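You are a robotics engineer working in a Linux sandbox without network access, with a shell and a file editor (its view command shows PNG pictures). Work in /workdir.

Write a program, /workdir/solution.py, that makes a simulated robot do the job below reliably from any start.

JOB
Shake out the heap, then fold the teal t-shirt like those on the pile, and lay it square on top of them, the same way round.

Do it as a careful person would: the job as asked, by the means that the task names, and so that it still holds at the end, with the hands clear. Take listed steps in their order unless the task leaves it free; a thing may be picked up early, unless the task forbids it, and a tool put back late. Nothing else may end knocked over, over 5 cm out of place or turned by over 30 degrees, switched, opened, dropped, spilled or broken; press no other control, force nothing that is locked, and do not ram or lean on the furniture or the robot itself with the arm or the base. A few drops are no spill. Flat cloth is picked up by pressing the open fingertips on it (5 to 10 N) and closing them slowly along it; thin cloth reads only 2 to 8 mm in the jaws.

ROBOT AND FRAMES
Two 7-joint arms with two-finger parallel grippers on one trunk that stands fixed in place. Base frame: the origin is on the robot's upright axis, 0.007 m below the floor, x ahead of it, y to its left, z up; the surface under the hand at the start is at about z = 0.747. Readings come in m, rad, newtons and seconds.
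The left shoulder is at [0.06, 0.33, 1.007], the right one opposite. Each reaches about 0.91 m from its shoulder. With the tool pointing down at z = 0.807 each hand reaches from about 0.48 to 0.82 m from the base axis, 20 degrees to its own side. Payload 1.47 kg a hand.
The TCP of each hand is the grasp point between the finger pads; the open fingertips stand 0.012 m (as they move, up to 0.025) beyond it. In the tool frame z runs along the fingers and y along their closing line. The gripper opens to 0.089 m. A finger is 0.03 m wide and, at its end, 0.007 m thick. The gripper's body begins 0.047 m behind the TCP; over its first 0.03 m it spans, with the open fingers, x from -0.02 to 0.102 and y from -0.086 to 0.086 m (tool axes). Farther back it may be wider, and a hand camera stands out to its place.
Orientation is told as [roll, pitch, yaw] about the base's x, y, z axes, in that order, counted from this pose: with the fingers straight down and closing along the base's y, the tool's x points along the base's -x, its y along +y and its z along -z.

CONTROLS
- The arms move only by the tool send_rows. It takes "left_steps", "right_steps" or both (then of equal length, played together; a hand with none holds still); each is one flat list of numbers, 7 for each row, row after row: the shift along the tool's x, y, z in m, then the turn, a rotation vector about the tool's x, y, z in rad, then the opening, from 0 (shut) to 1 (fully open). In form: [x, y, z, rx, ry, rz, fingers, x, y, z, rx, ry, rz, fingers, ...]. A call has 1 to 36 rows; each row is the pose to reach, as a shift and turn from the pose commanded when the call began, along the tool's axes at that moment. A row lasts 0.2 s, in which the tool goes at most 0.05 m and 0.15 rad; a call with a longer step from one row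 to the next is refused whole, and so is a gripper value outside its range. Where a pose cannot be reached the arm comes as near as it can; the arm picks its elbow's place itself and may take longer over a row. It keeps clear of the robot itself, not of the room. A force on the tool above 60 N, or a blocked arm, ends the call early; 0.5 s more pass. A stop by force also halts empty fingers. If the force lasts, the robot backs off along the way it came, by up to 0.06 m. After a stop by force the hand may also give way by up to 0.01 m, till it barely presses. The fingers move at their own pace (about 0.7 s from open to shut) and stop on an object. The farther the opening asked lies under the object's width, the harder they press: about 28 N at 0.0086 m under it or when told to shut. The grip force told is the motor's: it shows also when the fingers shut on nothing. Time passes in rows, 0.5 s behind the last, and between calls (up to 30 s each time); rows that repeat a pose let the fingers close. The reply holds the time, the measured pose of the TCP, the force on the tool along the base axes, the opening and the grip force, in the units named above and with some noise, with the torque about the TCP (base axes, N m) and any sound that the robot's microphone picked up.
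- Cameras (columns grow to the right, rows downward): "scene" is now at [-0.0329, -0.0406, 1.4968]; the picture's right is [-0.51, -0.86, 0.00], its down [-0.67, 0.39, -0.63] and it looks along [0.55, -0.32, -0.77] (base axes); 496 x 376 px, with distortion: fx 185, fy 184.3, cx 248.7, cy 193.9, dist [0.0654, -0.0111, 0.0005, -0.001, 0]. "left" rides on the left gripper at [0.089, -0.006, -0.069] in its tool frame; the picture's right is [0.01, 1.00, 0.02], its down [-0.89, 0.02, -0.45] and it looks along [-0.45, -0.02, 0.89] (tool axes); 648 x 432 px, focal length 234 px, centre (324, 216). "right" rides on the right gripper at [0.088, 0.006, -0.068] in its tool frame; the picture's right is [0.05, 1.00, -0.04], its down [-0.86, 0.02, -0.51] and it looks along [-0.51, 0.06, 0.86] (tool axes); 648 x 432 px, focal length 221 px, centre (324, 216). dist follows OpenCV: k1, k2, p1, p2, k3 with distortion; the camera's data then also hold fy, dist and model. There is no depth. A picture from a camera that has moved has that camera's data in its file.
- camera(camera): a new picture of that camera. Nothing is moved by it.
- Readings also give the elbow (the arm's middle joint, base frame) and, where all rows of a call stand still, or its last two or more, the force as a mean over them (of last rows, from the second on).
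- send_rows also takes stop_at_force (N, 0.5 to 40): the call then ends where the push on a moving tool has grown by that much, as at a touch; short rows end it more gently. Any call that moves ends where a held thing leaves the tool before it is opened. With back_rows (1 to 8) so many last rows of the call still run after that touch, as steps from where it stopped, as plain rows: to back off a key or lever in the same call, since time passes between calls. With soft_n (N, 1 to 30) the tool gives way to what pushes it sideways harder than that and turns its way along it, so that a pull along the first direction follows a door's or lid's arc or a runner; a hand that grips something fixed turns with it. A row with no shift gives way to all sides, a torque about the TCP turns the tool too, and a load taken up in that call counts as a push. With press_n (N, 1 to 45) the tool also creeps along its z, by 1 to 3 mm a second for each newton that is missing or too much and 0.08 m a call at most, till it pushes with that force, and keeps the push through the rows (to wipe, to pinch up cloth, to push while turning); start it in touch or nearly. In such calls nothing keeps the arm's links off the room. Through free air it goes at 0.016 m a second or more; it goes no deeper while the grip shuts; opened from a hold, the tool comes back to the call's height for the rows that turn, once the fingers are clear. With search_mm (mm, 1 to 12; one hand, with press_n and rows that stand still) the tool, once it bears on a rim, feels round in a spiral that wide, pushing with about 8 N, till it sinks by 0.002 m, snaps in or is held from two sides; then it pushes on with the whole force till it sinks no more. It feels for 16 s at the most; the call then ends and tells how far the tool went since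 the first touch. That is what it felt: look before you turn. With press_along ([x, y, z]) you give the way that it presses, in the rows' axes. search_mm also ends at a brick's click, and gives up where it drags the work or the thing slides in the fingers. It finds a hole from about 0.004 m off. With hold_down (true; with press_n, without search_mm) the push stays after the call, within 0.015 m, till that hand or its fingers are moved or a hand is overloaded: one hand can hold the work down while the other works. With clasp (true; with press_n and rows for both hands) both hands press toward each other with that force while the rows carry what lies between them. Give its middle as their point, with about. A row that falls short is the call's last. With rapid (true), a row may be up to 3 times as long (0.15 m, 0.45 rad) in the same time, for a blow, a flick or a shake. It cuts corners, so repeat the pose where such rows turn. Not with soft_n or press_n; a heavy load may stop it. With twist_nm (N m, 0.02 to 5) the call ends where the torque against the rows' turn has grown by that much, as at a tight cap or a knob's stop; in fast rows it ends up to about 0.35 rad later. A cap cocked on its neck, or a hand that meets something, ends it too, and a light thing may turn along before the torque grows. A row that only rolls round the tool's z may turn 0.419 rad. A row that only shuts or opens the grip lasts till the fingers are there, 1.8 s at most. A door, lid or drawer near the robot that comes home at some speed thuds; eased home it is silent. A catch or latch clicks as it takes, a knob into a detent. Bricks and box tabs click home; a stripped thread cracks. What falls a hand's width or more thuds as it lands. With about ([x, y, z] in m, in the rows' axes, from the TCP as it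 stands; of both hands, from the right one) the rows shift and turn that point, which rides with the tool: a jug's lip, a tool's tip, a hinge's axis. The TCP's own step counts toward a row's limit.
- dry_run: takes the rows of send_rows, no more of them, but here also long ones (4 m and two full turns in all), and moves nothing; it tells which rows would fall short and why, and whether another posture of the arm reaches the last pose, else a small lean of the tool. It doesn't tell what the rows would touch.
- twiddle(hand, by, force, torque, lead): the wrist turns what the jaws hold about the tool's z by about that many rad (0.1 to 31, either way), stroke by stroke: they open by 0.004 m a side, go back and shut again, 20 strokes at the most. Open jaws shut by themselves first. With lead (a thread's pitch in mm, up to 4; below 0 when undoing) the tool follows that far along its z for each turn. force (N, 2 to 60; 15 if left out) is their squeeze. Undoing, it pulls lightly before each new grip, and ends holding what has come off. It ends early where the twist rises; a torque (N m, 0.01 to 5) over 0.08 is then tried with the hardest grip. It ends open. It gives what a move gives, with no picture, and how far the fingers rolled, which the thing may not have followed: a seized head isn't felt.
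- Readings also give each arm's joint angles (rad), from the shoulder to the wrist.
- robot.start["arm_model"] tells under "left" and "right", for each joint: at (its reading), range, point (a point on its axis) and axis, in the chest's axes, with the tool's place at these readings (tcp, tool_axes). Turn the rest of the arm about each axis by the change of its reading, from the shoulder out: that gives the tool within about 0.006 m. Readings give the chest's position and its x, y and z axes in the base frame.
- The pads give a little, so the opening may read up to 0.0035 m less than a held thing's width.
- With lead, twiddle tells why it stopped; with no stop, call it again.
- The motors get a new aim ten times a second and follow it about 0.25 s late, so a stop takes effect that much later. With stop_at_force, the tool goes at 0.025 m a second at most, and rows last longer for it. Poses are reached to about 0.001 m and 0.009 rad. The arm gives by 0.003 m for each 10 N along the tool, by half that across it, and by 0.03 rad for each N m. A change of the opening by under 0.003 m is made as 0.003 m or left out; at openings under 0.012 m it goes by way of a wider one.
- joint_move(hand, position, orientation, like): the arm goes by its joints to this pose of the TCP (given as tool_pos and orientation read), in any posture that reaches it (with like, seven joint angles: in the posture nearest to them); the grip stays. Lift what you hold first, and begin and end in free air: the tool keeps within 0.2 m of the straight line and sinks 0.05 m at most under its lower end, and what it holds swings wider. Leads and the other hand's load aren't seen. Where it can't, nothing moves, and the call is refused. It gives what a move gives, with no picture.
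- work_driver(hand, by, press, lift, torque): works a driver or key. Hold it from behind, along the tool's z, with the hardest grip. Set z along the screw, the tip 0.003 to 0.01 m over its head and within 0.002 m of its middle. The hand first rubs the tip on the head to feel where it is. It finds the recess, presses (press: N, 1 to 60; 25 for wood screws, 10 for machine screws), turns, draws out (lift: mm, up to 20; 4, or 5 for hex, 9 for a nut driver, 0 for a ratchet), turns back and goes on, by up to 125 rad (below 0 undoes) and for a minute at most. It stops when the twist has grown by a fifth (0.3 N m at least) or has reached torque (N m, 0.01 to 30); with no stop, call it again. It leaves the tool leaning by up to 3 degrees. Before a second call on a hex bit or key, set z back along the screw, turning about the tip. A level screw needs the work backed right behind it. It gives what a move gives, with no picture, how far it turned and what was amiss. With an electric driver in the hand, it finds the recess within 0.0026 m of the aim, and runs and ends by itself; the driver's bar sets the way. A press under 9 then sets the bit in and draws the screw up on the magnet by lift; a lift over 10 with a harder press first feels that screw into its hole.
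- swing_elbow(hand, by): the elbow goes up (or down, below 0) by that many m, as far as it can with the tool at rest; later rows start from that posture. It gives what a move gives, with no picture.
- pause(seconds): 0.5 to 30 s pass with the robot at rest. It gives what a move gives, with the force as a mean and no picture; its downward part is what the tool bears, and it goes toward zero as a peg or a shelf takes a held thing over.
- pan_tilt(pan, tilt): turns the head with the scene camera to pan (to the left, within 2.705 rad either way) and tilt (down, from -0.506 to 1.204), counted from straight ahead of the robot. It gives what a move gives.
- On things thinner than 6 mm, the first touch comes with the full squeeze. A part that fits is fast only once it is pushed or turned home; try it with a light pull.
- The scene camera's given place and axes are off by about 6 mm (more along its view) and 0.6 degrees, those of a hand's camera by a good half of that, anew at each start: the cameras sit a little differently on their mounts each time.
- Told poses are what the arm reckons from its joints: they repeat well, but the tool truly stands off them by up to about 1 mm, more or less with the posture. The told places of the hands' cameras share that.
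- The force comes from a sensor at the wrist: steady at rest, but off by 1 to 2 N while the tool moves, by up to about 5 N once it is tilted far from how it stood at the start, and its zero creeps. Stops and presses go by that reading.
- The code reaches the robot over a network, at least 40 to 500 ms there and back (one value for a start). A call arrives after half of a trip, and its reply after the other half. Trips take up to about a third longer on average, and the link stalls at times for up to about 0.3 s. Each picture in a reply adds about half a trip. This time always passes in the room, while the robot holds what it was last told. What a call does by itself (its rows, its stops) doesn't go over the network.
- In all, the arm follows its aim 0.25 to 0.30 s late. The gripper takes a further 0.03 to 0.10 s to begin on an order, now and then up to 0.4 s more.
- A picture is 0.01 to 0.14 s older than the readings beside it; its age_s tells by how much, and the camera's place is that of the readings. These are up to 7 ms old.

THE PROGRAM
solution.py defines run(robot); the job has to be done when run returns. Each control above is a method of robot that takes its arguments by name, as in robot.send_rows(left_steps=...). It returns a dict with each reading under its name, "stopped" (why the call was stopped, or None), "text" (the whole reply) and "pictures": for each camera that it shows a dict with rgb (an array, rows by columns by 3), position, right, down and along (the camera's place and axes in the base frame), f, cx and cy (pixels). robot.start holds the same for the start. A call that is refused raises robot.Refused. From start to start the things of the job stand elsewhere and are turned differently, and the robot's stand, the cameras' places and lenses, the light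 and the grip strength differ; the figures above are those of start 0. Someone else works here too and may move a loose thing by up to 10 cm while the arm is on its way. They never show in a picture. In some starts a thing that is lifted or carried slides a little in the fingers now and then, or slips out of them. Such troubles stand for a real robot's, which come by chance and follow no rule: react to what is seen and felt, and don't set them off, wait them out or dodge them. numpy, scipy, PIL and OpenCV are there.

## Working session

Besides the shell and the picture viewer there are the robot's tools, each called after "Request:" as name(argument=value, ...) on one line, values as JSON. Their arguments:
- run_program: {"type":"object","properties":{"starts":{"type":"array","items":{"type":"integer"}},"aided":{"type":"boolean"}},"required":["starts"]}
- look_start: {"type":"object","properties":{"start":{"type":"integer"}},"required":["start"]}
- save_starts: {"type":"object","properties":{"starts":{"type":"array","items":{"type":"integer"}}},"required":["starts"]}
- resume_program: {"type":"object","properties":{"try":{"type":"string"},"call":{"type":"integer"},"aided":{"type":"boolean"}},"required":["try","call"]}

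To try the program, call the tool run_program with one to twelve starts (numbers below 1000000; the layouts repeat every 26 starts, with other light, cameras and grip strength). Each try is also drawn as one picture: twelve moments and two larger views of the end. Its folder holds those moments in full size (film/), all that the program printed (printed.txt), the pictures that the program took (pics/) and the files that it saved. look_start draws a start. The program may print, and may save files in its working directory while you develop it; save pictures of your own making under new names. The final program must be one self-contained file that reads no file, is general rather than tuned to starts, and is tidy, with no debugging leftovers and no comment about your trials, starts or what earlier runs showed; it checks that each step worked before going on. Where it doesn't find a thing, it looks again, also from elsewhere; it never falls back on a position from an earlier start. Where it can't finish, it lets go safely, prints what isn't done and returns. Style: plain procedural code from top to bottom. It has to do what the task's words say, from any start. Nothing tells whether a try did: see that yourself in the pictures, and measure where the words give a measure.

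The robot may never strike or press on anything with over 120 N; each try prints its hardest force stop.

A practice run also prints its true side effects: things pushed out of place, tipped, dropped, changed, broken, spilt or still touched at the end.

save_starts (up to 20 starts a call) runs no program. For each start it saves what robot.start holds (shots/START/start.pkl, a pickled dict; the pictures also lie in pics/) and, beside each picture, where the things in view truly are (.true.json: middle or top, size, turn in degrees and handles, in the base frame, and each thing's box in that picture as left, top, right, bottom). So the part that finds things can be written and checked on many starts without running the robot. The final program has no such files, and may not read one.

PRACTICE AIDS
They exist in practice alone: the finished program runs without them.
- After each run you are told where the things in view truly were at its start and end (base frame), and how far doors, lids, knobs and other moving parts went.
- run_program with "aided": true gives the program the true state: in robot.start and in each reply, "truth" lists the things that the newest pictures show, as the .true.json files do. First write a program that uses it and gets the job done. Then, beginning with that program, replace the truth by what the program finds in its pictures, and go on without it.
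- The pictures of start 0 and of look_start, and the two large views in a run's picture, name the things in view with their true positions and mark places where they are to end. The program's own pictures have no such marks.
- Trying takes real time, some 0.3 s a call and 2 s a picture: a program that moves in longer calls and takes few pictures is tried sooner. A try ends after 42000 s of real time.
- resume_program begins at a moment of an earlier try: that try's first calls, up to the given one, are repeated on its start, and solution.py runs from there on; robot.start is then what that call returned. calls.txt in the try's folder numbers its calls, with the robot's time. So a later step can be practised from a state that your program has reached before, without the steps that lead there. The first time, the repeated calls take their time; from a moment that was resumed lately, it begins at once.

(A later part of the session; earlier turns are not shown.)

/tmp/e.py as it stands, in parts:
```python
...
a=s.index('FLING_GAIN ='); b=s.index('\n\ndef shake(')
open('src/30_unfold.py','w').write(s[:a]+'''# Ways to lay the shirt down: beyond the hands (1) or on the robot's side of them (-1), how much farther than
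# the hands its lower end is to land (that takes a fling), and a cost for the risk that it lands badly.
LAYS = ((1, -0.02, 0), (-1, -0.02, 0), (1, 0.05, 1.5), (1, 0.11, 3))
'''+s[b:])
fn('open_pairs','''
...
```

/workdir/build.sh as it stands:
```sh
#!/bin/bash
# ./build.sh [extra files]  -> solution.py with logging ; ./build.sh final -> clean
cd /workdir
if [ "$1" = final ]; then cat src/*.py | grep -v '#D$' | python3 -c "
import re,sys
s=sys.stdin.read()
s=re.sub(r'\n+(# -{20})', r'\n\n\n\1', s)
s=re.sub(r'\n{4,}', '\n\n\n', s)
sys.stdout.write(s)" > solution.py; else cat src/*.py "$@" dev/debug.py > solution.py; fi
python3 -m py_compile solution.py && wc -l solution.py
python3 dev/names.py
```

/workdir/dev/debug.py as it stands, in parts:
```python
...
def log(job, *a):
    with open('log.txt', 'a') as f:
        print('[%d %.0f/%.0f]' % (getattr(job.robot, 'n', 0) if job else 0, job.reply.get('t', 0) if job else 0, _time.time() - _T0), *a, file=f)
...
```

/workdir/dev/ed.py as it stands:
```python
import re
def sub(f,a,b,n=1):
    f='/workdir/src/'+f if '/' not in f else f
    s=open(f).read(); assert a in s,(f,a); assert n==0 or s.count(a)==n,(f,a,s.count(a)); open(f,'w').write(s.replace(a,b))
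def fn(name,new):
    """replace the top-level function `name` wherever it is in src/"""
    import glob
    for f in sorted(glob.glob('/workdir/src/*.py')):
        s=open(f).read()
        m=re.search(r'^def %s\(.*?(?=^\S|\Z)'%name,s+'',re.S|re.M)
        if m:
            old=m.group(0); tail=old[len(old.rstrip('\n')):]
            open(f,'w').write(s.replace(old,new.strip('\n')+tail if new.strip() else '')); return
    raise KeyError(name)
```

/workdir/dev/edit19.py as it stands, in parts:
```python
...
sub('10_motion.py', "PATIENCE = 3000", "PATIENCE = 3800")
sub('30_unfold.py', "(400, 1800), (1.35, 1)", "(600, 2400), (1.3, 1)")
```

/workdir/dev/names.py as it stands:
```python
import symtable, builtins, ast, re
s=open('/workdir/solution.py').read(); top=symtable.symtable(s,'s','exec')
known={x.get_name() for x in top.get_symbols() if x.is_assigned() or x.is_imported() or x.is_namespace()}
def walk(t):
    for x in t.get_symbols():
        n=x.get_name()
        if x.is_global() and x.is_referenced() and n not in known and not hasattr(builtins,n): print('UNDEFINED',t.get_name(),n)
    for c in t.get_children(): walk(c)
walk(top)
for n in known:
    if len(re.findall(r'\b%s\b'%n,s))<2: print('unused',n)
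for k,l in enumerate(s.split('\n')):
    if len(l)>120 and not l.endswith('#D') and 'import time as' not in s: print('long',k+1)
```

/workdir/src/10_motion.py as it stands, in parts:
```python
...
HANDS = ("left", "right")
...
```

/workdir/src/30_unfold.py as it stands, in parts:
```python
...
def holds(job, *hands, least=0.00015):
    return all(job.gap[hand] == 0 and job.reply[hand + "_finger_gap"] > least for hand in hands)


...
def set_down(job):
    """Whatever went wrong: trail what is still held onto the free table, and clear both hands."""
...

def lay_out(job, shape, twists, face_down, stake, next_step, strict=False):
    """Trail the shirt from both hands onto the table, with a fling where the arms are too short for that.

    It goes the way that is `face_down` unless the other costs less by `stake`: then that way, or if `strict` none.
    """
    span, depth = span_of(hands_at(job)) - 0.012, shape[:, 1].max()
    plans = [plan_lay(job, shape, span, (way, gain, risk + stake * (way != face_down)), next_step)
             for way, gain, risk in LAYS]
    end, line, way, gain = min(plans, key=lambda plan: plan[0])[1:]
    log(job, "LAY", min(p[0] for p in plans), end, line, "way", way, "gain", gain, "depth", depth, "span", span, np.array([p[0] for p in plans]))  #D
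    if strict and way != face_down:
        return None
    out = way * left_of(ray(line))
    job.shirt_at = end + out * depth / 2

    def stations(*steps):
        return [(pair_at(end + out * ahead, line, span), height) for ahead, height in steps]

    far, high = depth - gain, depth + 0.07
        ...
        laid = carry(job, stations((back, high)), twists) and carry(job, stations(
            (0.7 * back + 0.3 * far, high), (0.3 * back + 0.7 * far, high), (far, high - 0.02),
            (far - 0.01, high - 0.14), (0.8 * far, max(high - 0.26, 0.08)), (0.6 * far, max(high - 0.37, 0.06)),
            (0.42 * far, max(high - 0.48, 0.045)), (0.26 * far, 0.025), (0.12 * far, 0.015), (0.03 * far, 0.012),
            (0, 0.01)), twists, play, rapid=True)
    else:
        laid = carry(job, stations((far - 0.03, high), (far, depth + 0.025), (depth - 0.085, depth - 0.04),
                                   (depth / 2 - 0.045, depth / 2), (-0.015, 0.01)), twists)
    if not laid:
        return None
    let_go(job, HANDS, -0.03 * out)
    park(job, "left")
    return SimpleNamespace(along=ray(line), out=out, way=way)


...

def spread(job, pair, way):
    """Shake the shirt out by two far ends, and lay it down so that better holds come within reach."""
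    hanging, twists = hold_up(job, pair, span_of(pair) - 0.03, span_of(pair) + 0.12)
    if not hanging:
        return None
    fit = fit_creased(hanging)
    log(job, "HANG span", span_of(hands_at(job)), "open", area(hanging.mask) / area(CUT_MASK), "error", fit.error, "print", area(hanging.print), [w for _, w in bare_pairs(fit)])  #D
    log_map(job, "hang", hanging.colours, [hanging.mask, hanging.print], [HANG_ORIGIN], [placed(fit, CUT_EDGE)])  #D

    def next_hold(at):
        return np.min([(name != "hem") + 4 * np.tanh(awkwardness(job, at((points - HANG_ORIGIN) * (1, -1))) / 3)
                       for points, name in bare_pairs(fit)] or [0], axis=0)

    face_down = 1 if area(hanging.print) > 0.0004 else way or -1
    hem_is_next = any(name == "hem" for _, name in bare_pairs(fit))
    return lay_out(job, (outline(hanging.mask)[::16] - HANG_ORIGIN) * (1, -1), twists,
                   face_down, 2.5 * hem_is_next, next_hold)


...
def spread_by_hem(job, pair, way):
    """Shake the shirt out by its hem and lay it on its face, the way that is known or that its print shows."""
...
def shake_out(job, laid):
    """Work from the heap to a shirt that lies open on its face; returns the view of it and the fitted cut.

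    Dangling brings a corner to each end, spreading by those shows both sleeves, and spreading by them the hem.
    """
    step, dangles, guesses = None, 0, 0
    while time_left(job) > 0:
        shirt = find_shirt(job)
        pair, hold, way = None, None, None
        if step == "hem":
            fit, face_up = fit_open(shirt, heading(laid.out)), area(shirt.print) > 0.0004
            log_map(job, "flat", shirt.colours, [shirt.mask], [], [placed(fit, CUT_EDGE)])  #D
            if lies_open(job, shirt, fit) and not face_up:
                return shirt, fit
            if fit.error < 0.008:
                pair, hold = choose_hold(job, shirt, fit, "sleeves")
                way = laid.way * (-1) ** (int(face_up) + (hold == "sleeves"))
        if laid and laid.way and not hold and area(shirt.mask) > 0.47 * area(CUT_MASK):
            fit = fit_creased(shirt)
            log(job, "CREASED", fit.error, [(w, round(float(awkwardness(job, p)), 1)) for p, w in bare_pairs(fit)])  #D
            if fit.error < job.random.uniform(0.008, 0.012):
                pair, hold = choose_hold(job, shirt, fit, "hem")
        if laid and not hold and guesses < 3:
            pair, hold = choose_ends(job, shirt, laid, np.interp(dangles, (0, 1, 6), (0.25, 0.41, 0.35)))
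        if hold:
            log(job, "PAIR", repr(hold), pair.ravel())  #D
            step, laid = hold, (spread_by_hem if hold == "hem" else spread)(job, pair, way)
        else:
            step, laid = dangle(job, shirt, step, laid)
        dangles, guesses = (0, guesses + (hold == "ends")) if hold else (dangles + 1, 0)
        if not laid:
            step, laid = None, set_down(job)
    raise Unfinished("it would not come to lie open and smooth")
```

View /workdir/view/a.png

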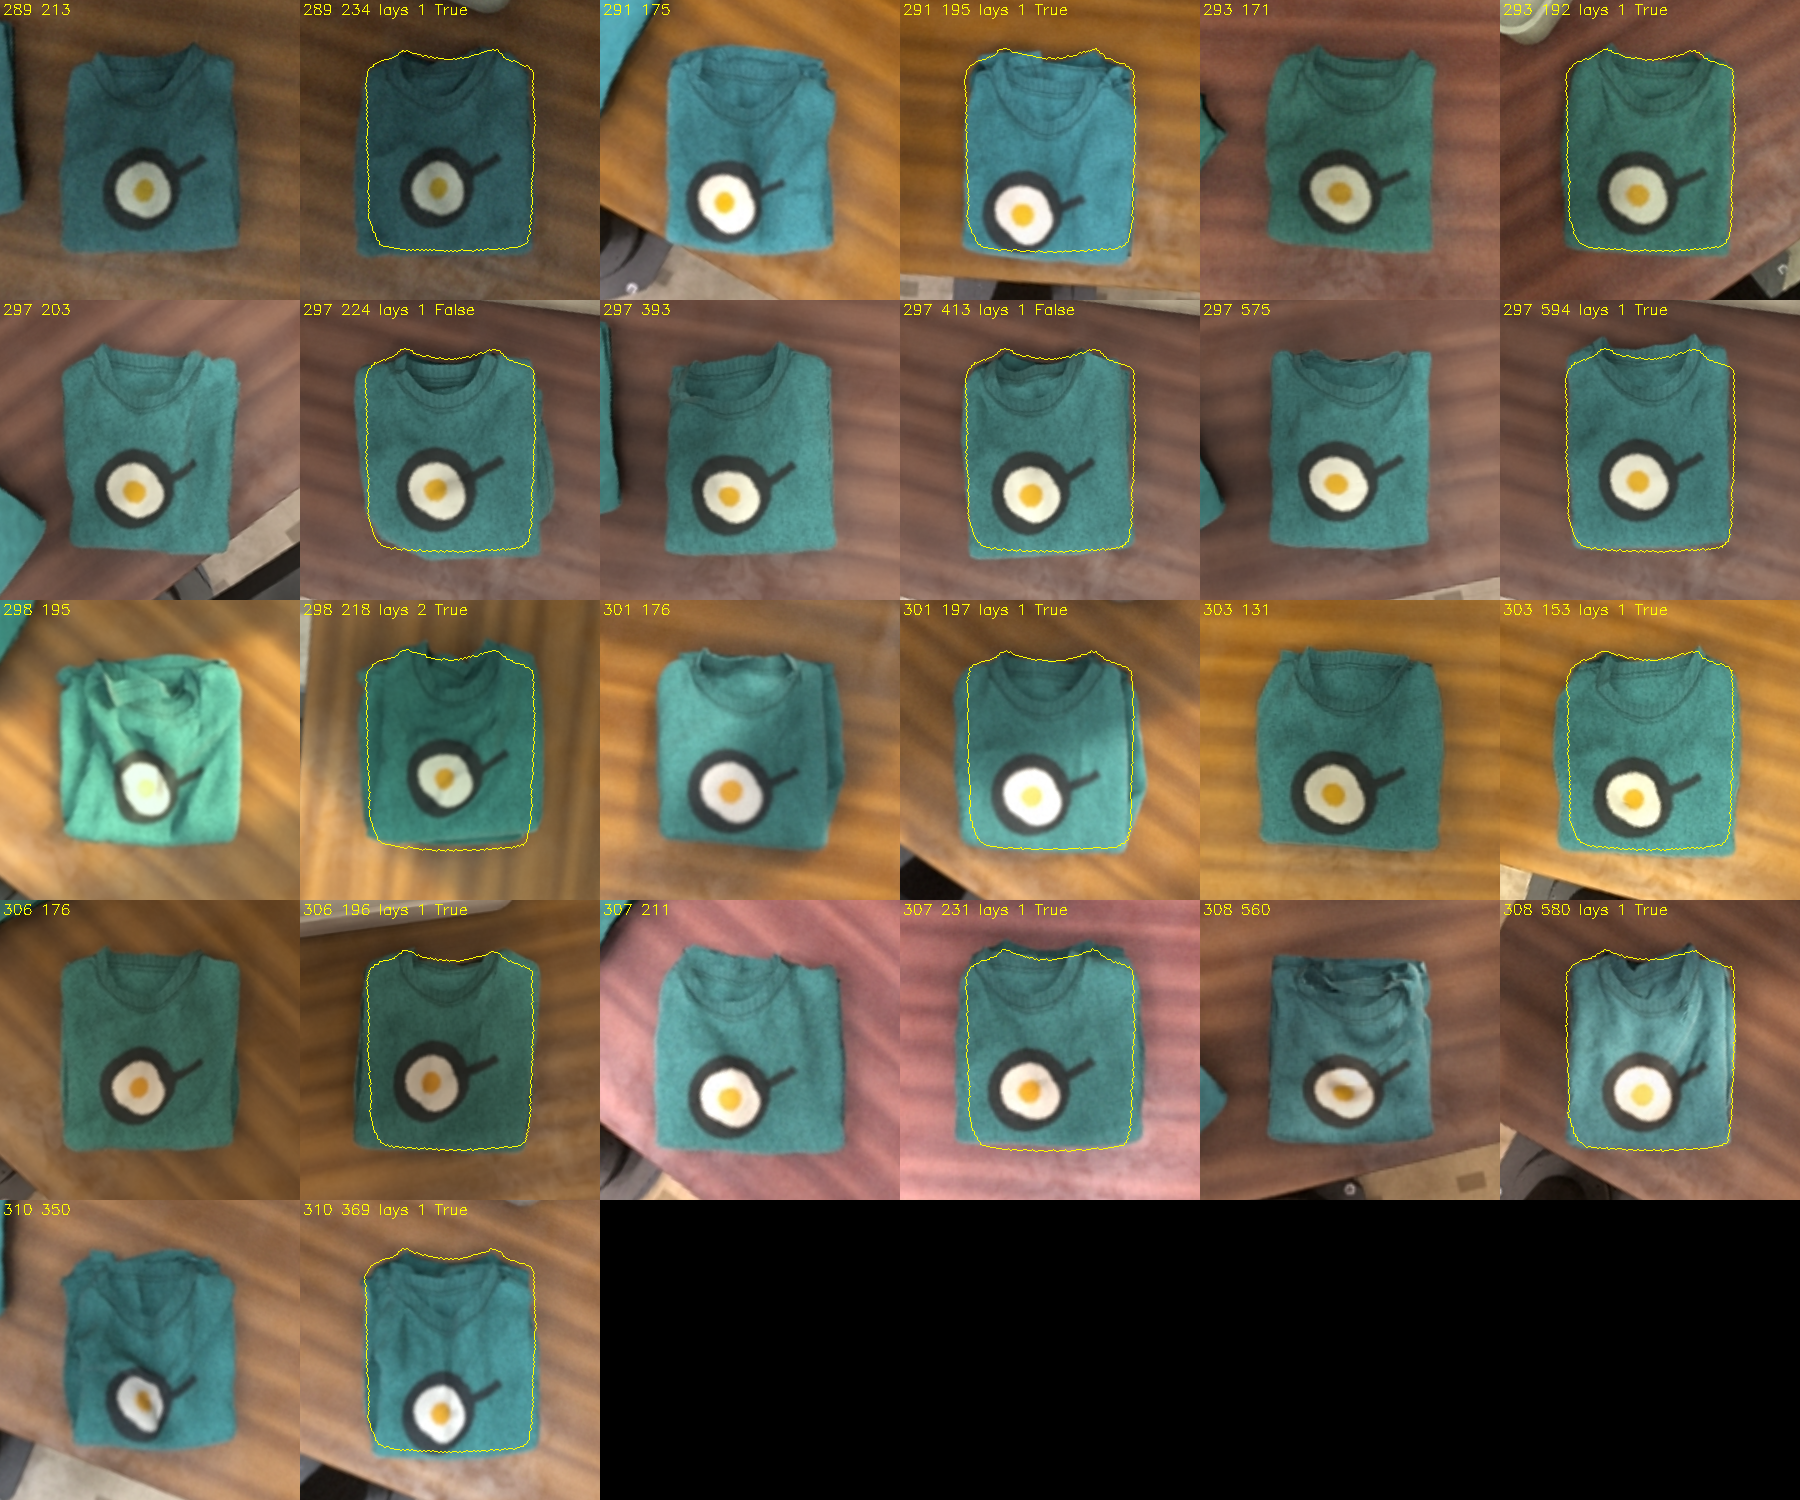

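```bash
cd /workdir && sed -i 's/^TAB={/TAB={290:.733,/' dev/fseq.py; AT=0.62,-0.42,0.40 python3 dev/fseq.py 039_start290 30 2000 160 12; free -g | head -2
```

```text
96
               total        used        free      shared  buff/cache   available
Mem:               3           0           3           0           0           3
```

View /workdir/view/a.png

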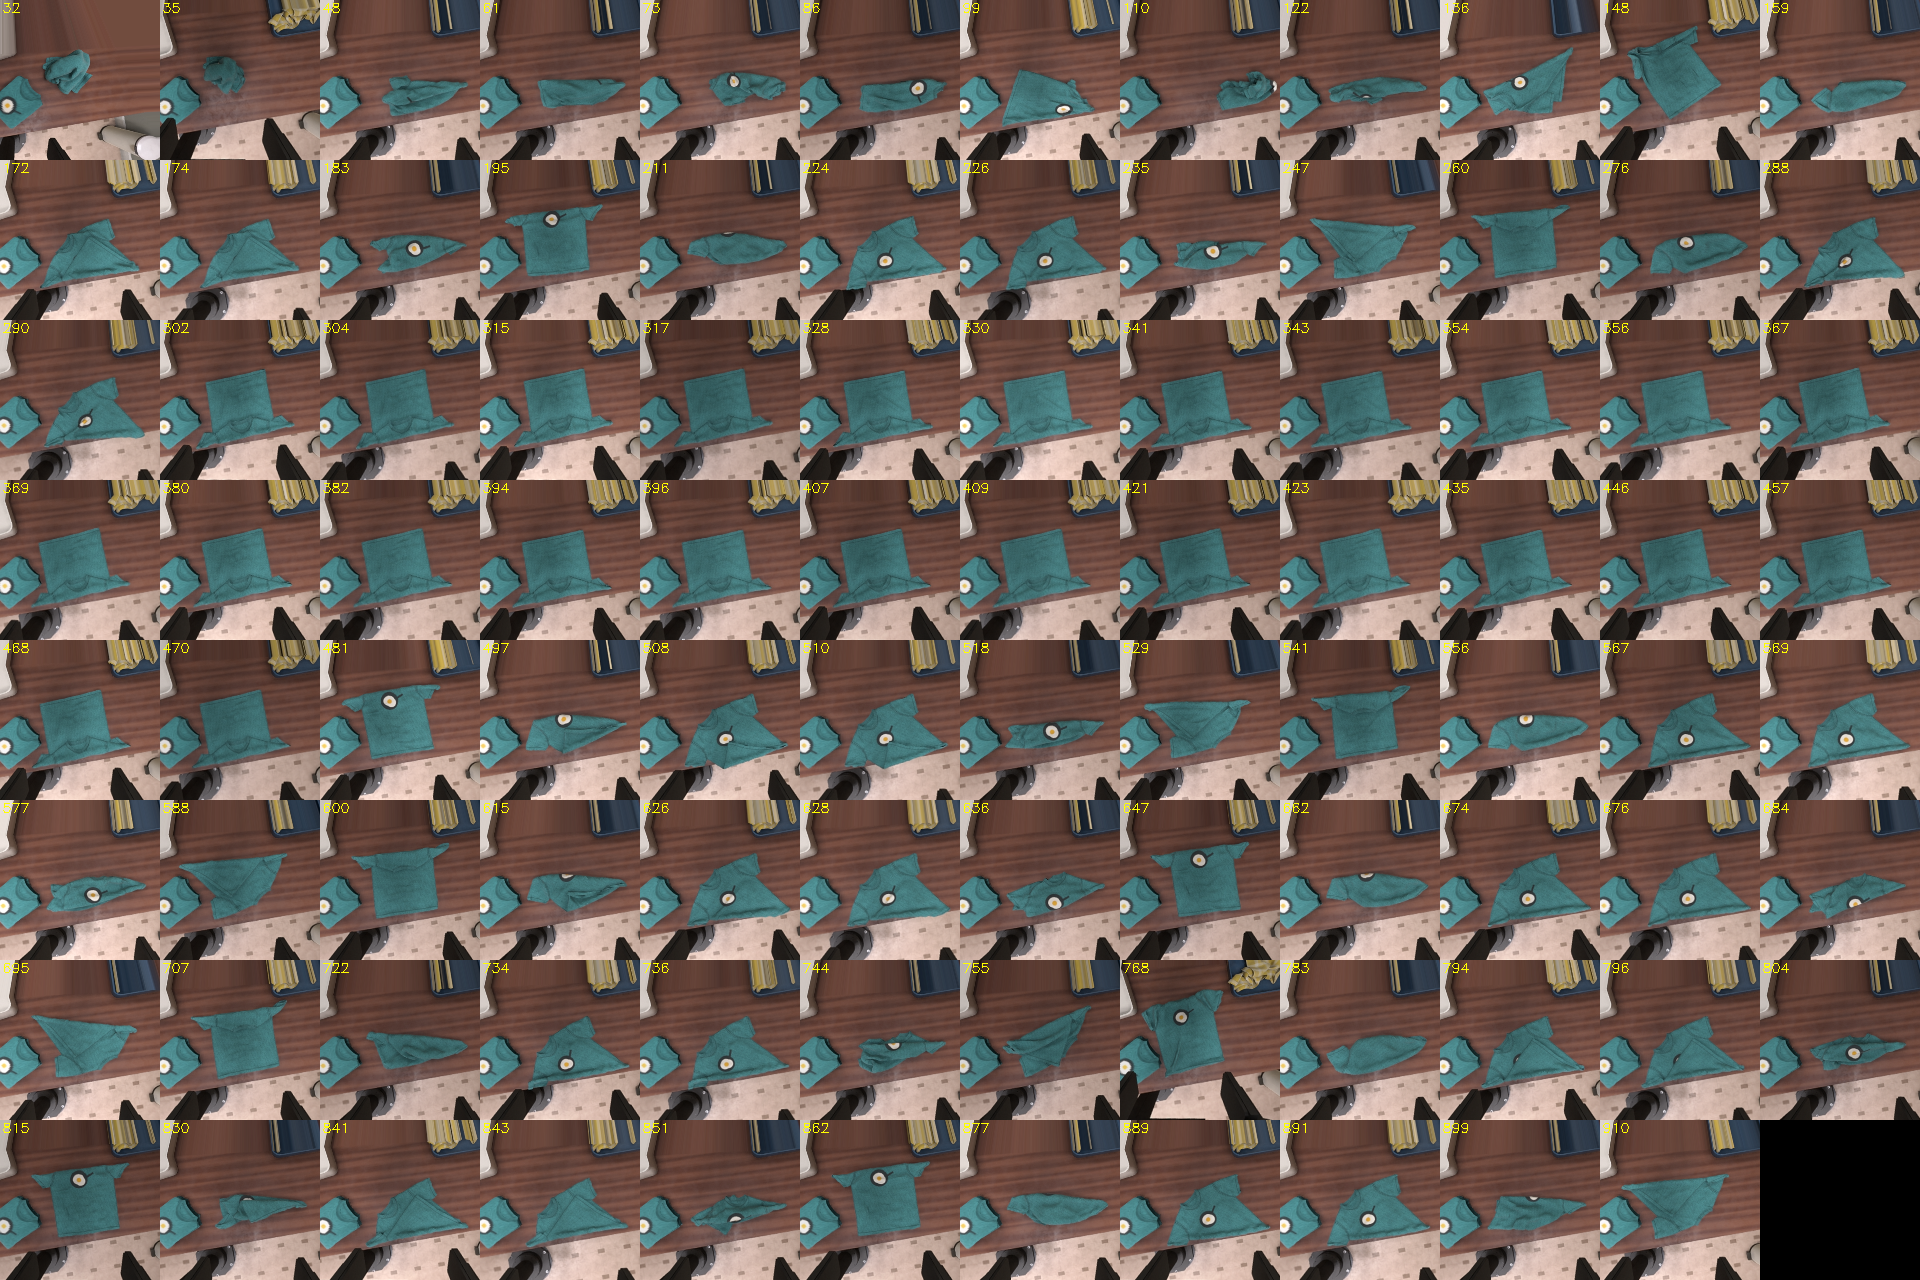

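```bash
cd /workdir && for s in 039_start308 039_start310 037_start269; do AT=0.56,-0.32,0.42 python3 dev/fseq.py $s 32 2000 140 14; cp view/a.png view/s$s.png; done; python3 -c "
import cv2,numpy as np
cv2.imwrite('view/a.png',np.vstack([cv2.imread(f'view/s{s}.png') for s in '039_start308 039_start310 037_start269'.split()]))"
```

```text
70
42
56
```

View /workdir/view/a.png

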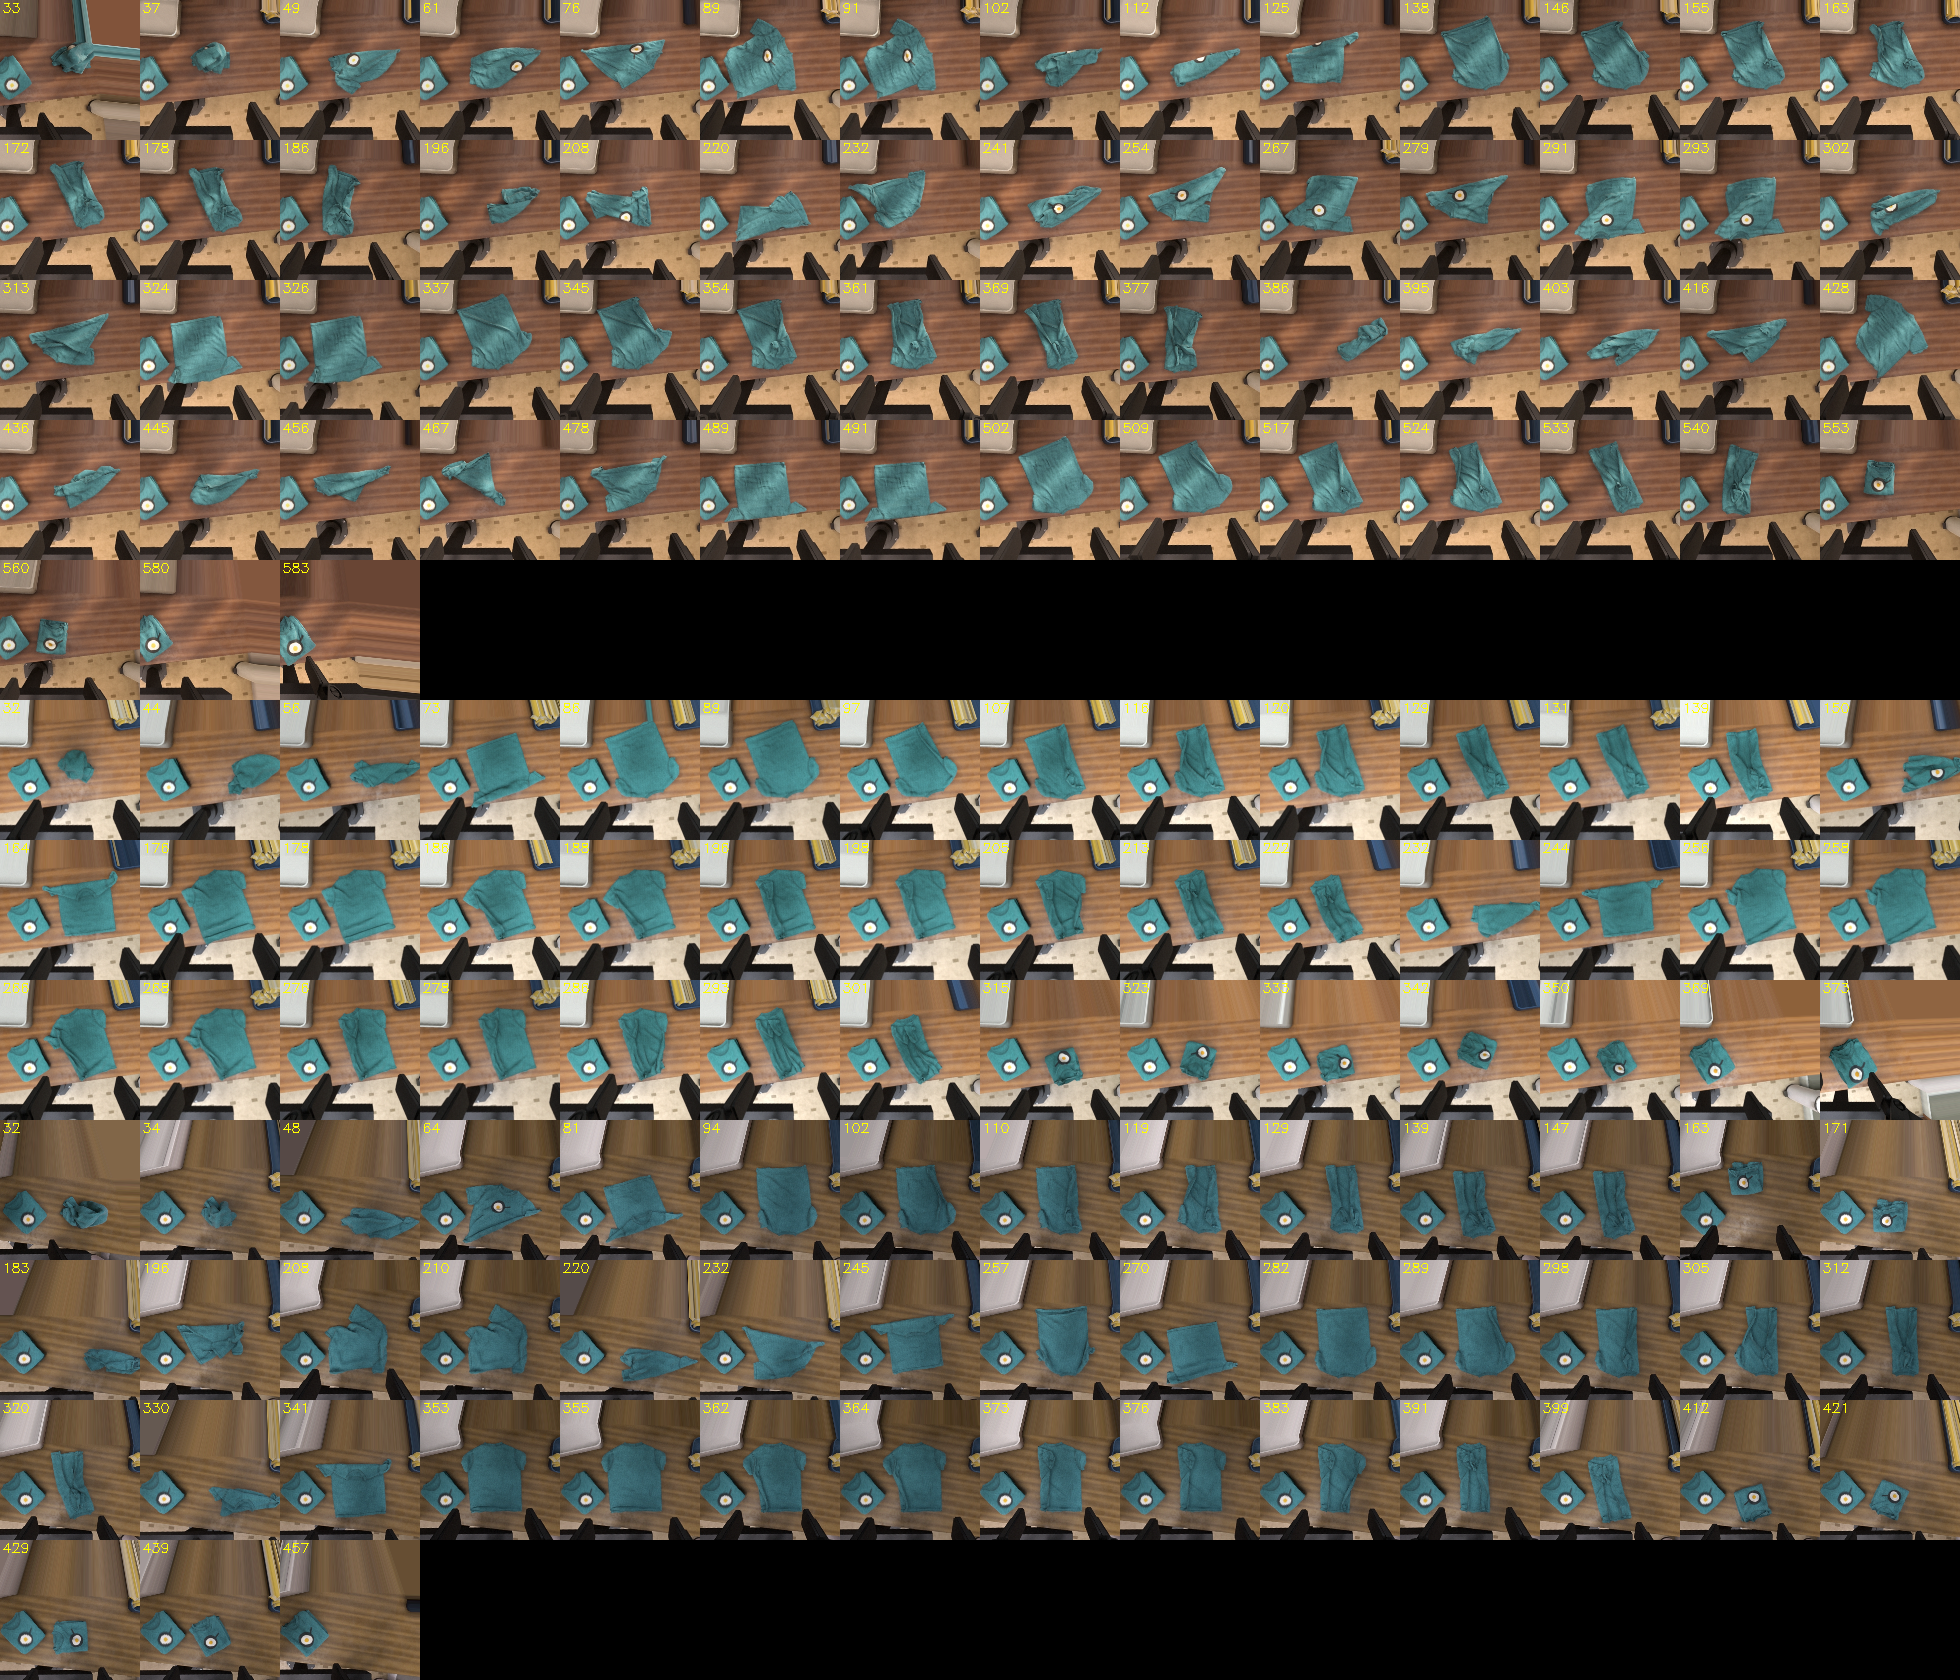

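```bash
cd /workdir && cat > dev/edit20.py <<'EOF'
from ed import *
f='30_unfold.py'
sub(f, "def lay_out(job, shape, twists, face_down, stake", "def lay_out(job, shape, twists, wanted, stake")
sub(f, "It goes the way that is `face_down` unless", "It goes the `wanted` way unless")
sub(f, "stake * (way != face_down)", "stake * (way != wanted)")
sub(f, "if strict and way != face_down:", "if strict and way != wanted:")
sub(f, '''def spread(job, pair, way):
    """Shake the shirt out by two far ends, and lay it down so that better holds come within reach."""
''', '''def spread(job, pair, way, shunned):
    """Shake the shirt out by two far ends, and lay it down so that better holds come within reach.

    It goes face down by preference, unless that way has just led nowhere and is `shunned`.
    """
''')
sub(f, "face_down, 2.5 * hem_is_next, next_hold)", "-shunned or face_down, 2.5 * hem_is_next, next_hold)")
sub(f, '''by them the hem.
    """
    step, dangles, guesses = None, 0, 0
''', '''by them the hem.
    If there is no room to lay it face down from its hem, it is dangled by its other end to turn it round.
    """
    step, dangles, guesses, repeats, turn_round = None, 0, 0, 0, False
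''')
sub(f, "if laid and not hold and guesses < 3:", "if laid and not hold and guesses < 3 and not turn_round:")
sub(f, '''        if hold:
            log(job, "PAIR", repr(hold), pair.ravel())  #D
            step, laid = hold, (spread_by_hem if hold == "hem" else spread)(job, pair, way)
        else:
''', '''        repeats = repeats + 1 if hold == step == "sleeves" else 0
        hold and log(job, "PAIR", repr(hold), pair.ravel(), "repeats", repeats)  #D
        if hold == "hem":
            step, laid = hold, spread_by_hem(job, pair, way)
        elif hold and repeats < 3:
            step, laid = hold, spread(job, pair, way, laid.way if repeats else 0)
        else:
''')
sub(f, '''        if not laid:
            step, laid = None, set_down(job)
''', '''        turn_round = step == "hem" and holds(job, *HANDS) and job.random.random() < 0.85
        if not laid:
            step, laid = None, set_down(job)
''')
EOF
cd dev && python3 edit20.py && cd .. && sed -n '/^def shake_out/,$p' src/30_unfold.py | grep -v '#D$'; ls dev/v*; cat > dev/v_short.py <<'EOF'
PATIENCE = 1400
def leeway_of(job):
    return 1.0
EOF
./build.sh dev/v_short.py; cat dev/story.py | head -40
```

```text
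def shake_out(job, laid):
    """Work from the heap to a shirt that lies open on its face; returns the view of it and the fitted cut.

    Dangling brings a corner to each end, spreading by those shows both sleeves, and spreading by them the hem.
    If there is no room to lay it face down from its hem, it is dangled by its other end to turn it round.
    """
    step, dangles, guesses, repeats, turn_round = None, 0, 0, 0, False
    while time_left(job) > 0:
        shirt = find_shirt(job)
        pair, hold, way = None, None, None
        if step == "hem":
            fit, face_up = fit_open(shirt, heading(laid.out)), area(shirt.print) > 0.0004
            if lies_open(job, shirt, fit) and not face_up:
                return shirt, fit
            if fit.error < 0.008:
                pair, hold = choose_hold(job, shirt, fit, "sleeves")
                way = laid.way * (-1) ** (int(face_up) + (hold == "sleeves"))
        if laid and laid.way and not hold and area(shirt.mask) > 0.47 * area(CUT_MASK):
            fit = fit_creased(shirt)
            if fit.error < job.random.uniform(0.008, 0.012):
                pair, hold = choose_hold(job, shirt, fit, "hem")
        if laid and not hold and guesses < 3 and not turn_round:
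            pair, hold = choose_ends(job, shirt, laid, np.interp(dangles, (0, 1, 6), (0.25, 0.41, 0.35)))
        repeats = repeats + 1 if hold == step == "sleeves" else 0
        if hold == "hem":
            step, laid = hold, spread_by_hem(job, pair, way)
        elif hold and repeats < 3:
            step, laid = hold, spread(job, pair, way, laid.way if repeats else 0)
        else:
            step, laid = dangle(job, shirt, step, laid)
        dangles, guesses = (0, guesses + (hold == "ends")) if hold else (dangles + 1, 0)
        turn_round = step == "hem" and holds(job, *HANDS) and job.random.random() < 0.85
        if not laid:
            step, laid = None, set_down(job)
    raise Unfinished("it would not come to lie open and smooth")
dev/v_collar.py
dev/variant.py
1589 solution.py
# story.py prefix : one line of decisions per run, with photo numbers
import sys,glob,re
for d in sorted(glob.glob('/workdir/runs/%s*'%sys.argv[1])):
    out=[];k=0;flaw=''
    for l in open(d+'/log.txt'):
        m=re.match(r'\[(\d+) (\d+)/\d+\] +(\S+) ?(.*)',l)
        if not m: continue
        w,r=m.group(3),m.group(4); f=[float(x) for x in re.findall(r'-?\d+\.?\d*(?:e-?\d+)?',r)]
        if w=='photo': k=int(f[0])
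        elif w=='OPEN?':
            out.append('open%d(%s%s)'%(k,','.join('%.1f'%x for x in f[:-2]),' P' if f[-1]>=.0004 else ''))
        elif w=='SINGLE': out.append('%s%d'%({'any':'s','tip':'s','top':'T','end':'e','flank':'f'}.get(r.split()[0],r.split()[0]),k))
        elif w=='ENDS': out.append('ENDS%d'%k)
        elif w=='PAIR': out.append('-'.join(re.findall(r"'(\w+)'",r))+str(k))
        elif w=='LAY': out.append('lay'+('F' if 'gain 0.1' in r else '+' if 'way 1' in r else '-'))
        elif w=='UNREACHABLE': out.append('UNREACH')
        elif w=='PULL': out.append('t')
        elif w=='AIM': out.append('aim%.0f%s'%(f[0],'' if f[10] else 'r'))
        elif w=='NEAT?': out.append('NEAT%d(%s)'%(k,','.join('%.1f'%x for x in f[:-2])))
        elif w=='HALVE': out.append('HALVE%d(%.2f>%.3f)'%(k,f[1],f[2]))
        elif w=='TOGETHER?': out.append('tog%d(%s)'%(k,'%.0f'%(1e4*f[0]) if f else 'none'))
        elif w=='ONPILE?': out.append('ON%d(%s)'%(k,','.join('%.0f'%(1000*x) for x in f)))
        elif w=='MISS?': out.append('m%d(%s)'%(k,','.join('%.0f'%(1000*x) for x in f)))
        elif w=='COLLAR?': out.append('c%.2f'%-f[1])
        elif w in('RESULT','TAKEBACK'): out.append(w+r[0])
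        elif w=='UP?' and f[0]>.25: out.append('notup')
        elif w=='PILE' and out: out.append('PILE')
        elif w=='mv' and '!!' in r and 'stop_at_force' not in r: out.append('!!%s'%m.group(1))
        elif w=='mv' and "press_n': 7" in r and re.search(r'g0\.[0-8]:',r): out.append('miss')
    print(d[-2:],' '.join(out))
```

```bash
cd /workdir; ls; ls old | tail; wc -l src/*; cat build.sh; cat dev/v_short.py
```

```text
__pycache__
build.sh
dev
old
pics
runs
shots
solution.py
src
start0
view
src_028
src_029
src_030
src_032
src_033
src_034
src_035
src_036
src_037
src_039
  219 src/10_motion.py
  377 src/20_vision.py
   80 src/25_fit.py
  447 src/30_unfold.py
  386 src/40_fold.py
   27 src/90_run.py
 1536 total
#!/bin/bash
# ./build.sh [extra files]  -> solution.py with logging ; ./build.sh final -> clean
cd /workdir
if [ "$1" = final ]; then cat src/*.py | grep -v '#D$' | python3 -c "
import re,sys
s=sys.stdin.read()
s=re.sub(r'\n+(# -{20})', r'\n\n\n\1', s)
s=re.sub(r'\n{4,}', '\n\n\n', s)
sys.stdout.write(s)" > solution.py; else cat src/*.py "$@" dev/debug.py > solution.py; fi
python3 -m py_compile solution.py && wc -l solution.py
python3 dev/names.py
PATIENCE = 1400
def leeway_of(job):
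    return 1.0
```

```bash
cd /workdir; cat src/90_run*; diff -r src old/src_039
```

```text
def run(robot):
    job = SimpleNamespace(robot=robot, reply=robot.start, table=NOMINAL_TABLE, random=np.random.default_rng(0),
                          lens_shift=dict.fromkeys(HANDS, np.zeros(3)), yaw=dict.fromkeys(HANDS, 0.0),
                          gap=dict.fromkeys(HANDS, FULL_GAP))
    job.mount = camera_mount(job, "right")
    try:
        for hand in HANDS:
            unwind(job, hand, rest_pose(hand))
        job.reply = robot.pan_tilt(pan=float(heading(SHOW_AT)), tilt=0.65)
        survey(job)
        laid = None
        while True:
            shirt, fit = shake_out(job, laid)
            packet = halve(job, box_of(fold_sides(job, shirt, fit), fit.angle))
            packet = packet and stack(job, packet)
            if packet and lies_on_pile(job, packet):
                break
            if packet and time_left(job) < 300:
                raise Unfinished("it is on the pile, but not square")
            if packet:
                take_back(job, job.pile, FINAL_HEIGHT + 0.003)
            laid = set_down(job)
    except (Unfinished, robot.Refused) as trouble:
        print("Not done: the t-shirt is not neatly folded and stacked:", trouble)
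    set_down(job)
diff -r src/30_unfold.py old/src_039/30_unfold.py
270c270
< def lay_out(job, shape, twists, wanted, stake, next_step, strict=False):
---
> def lay_out(job, shape, twists, face_down, stake, next_step, strict=False):
273c273
<     It goes the `wanted` way unless the other costs less by `stake`: then that way, or if `strict` none.
---
>     It goes the way that is `face_down` unless the other costs less by `stake`: then that way, or if `strict` none.
276c276
<     plans = [plan_lay(job, shape, span, (way, gain, risk + stake * (way != wanted)), next_step)
---
>     plans = [plan_lay(job, shape, span, (way, gain, risk + stake * (way != face_down)), next_step)
280c280
<     if strict and way != wanted:
---
>     if strict and way != face_down:
320,324c320,321
< def spread(job, pair, way, shunned):
<     """Shake the shirt out by two far ends, and lay it down so that better holds come within reach.
< 
<     It goes face down by preference, unless that way has just led nowhere and is `shunned`.
<     """
---
> def spread(job, pair, way):
>     """Shake the shirt out by two far ends, and lay it down so that better holds come within reach."""
339c336
<                    -shunned or face_down, 2.5 * hem_is_next, next_hold)
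---
>                    face_down, 2.5 * hem_is_next, next_hold)
414d410
<     If there is no room to lay it face down from its hem, it is dangled by its other end to turn it round.
416c412
<     step, dangles, guesses, repeats, turn_round = None, 0, 0, 0, False
---
>     step, dangles, guesses = None, 0, 0
433c429
<         if laid and not hold and guesses < 3 and not turn_round:
---
>         if laid and not hold and guesses < 3:
435,440c431,433
<         repeats = repeats + 1 if hold == step == "sleeves" else 0
<         hold and log(job, "PAIR", repr(hold), pair.ravel(), "repeats", repeats)  #D
<         if hold == "hem":
<             step, laid = hold, spread_by_hem(job, pair, way)
<         elif hold and repeats < 3:
<             step, laid = hold, spread(job, pair, way, laid.way if repeats else 0)
---
>         if hold:
>             log(job, "PAIR", repr(hold), pair.ravel())  #D
>             step, laid = hold, (spread_by_hem if hold == "hem" else spread)(job, pair, way)
444d436
<         turn_round = step == "hem" and holds(job, *HANDS) and job.random.random() < 0.85
```

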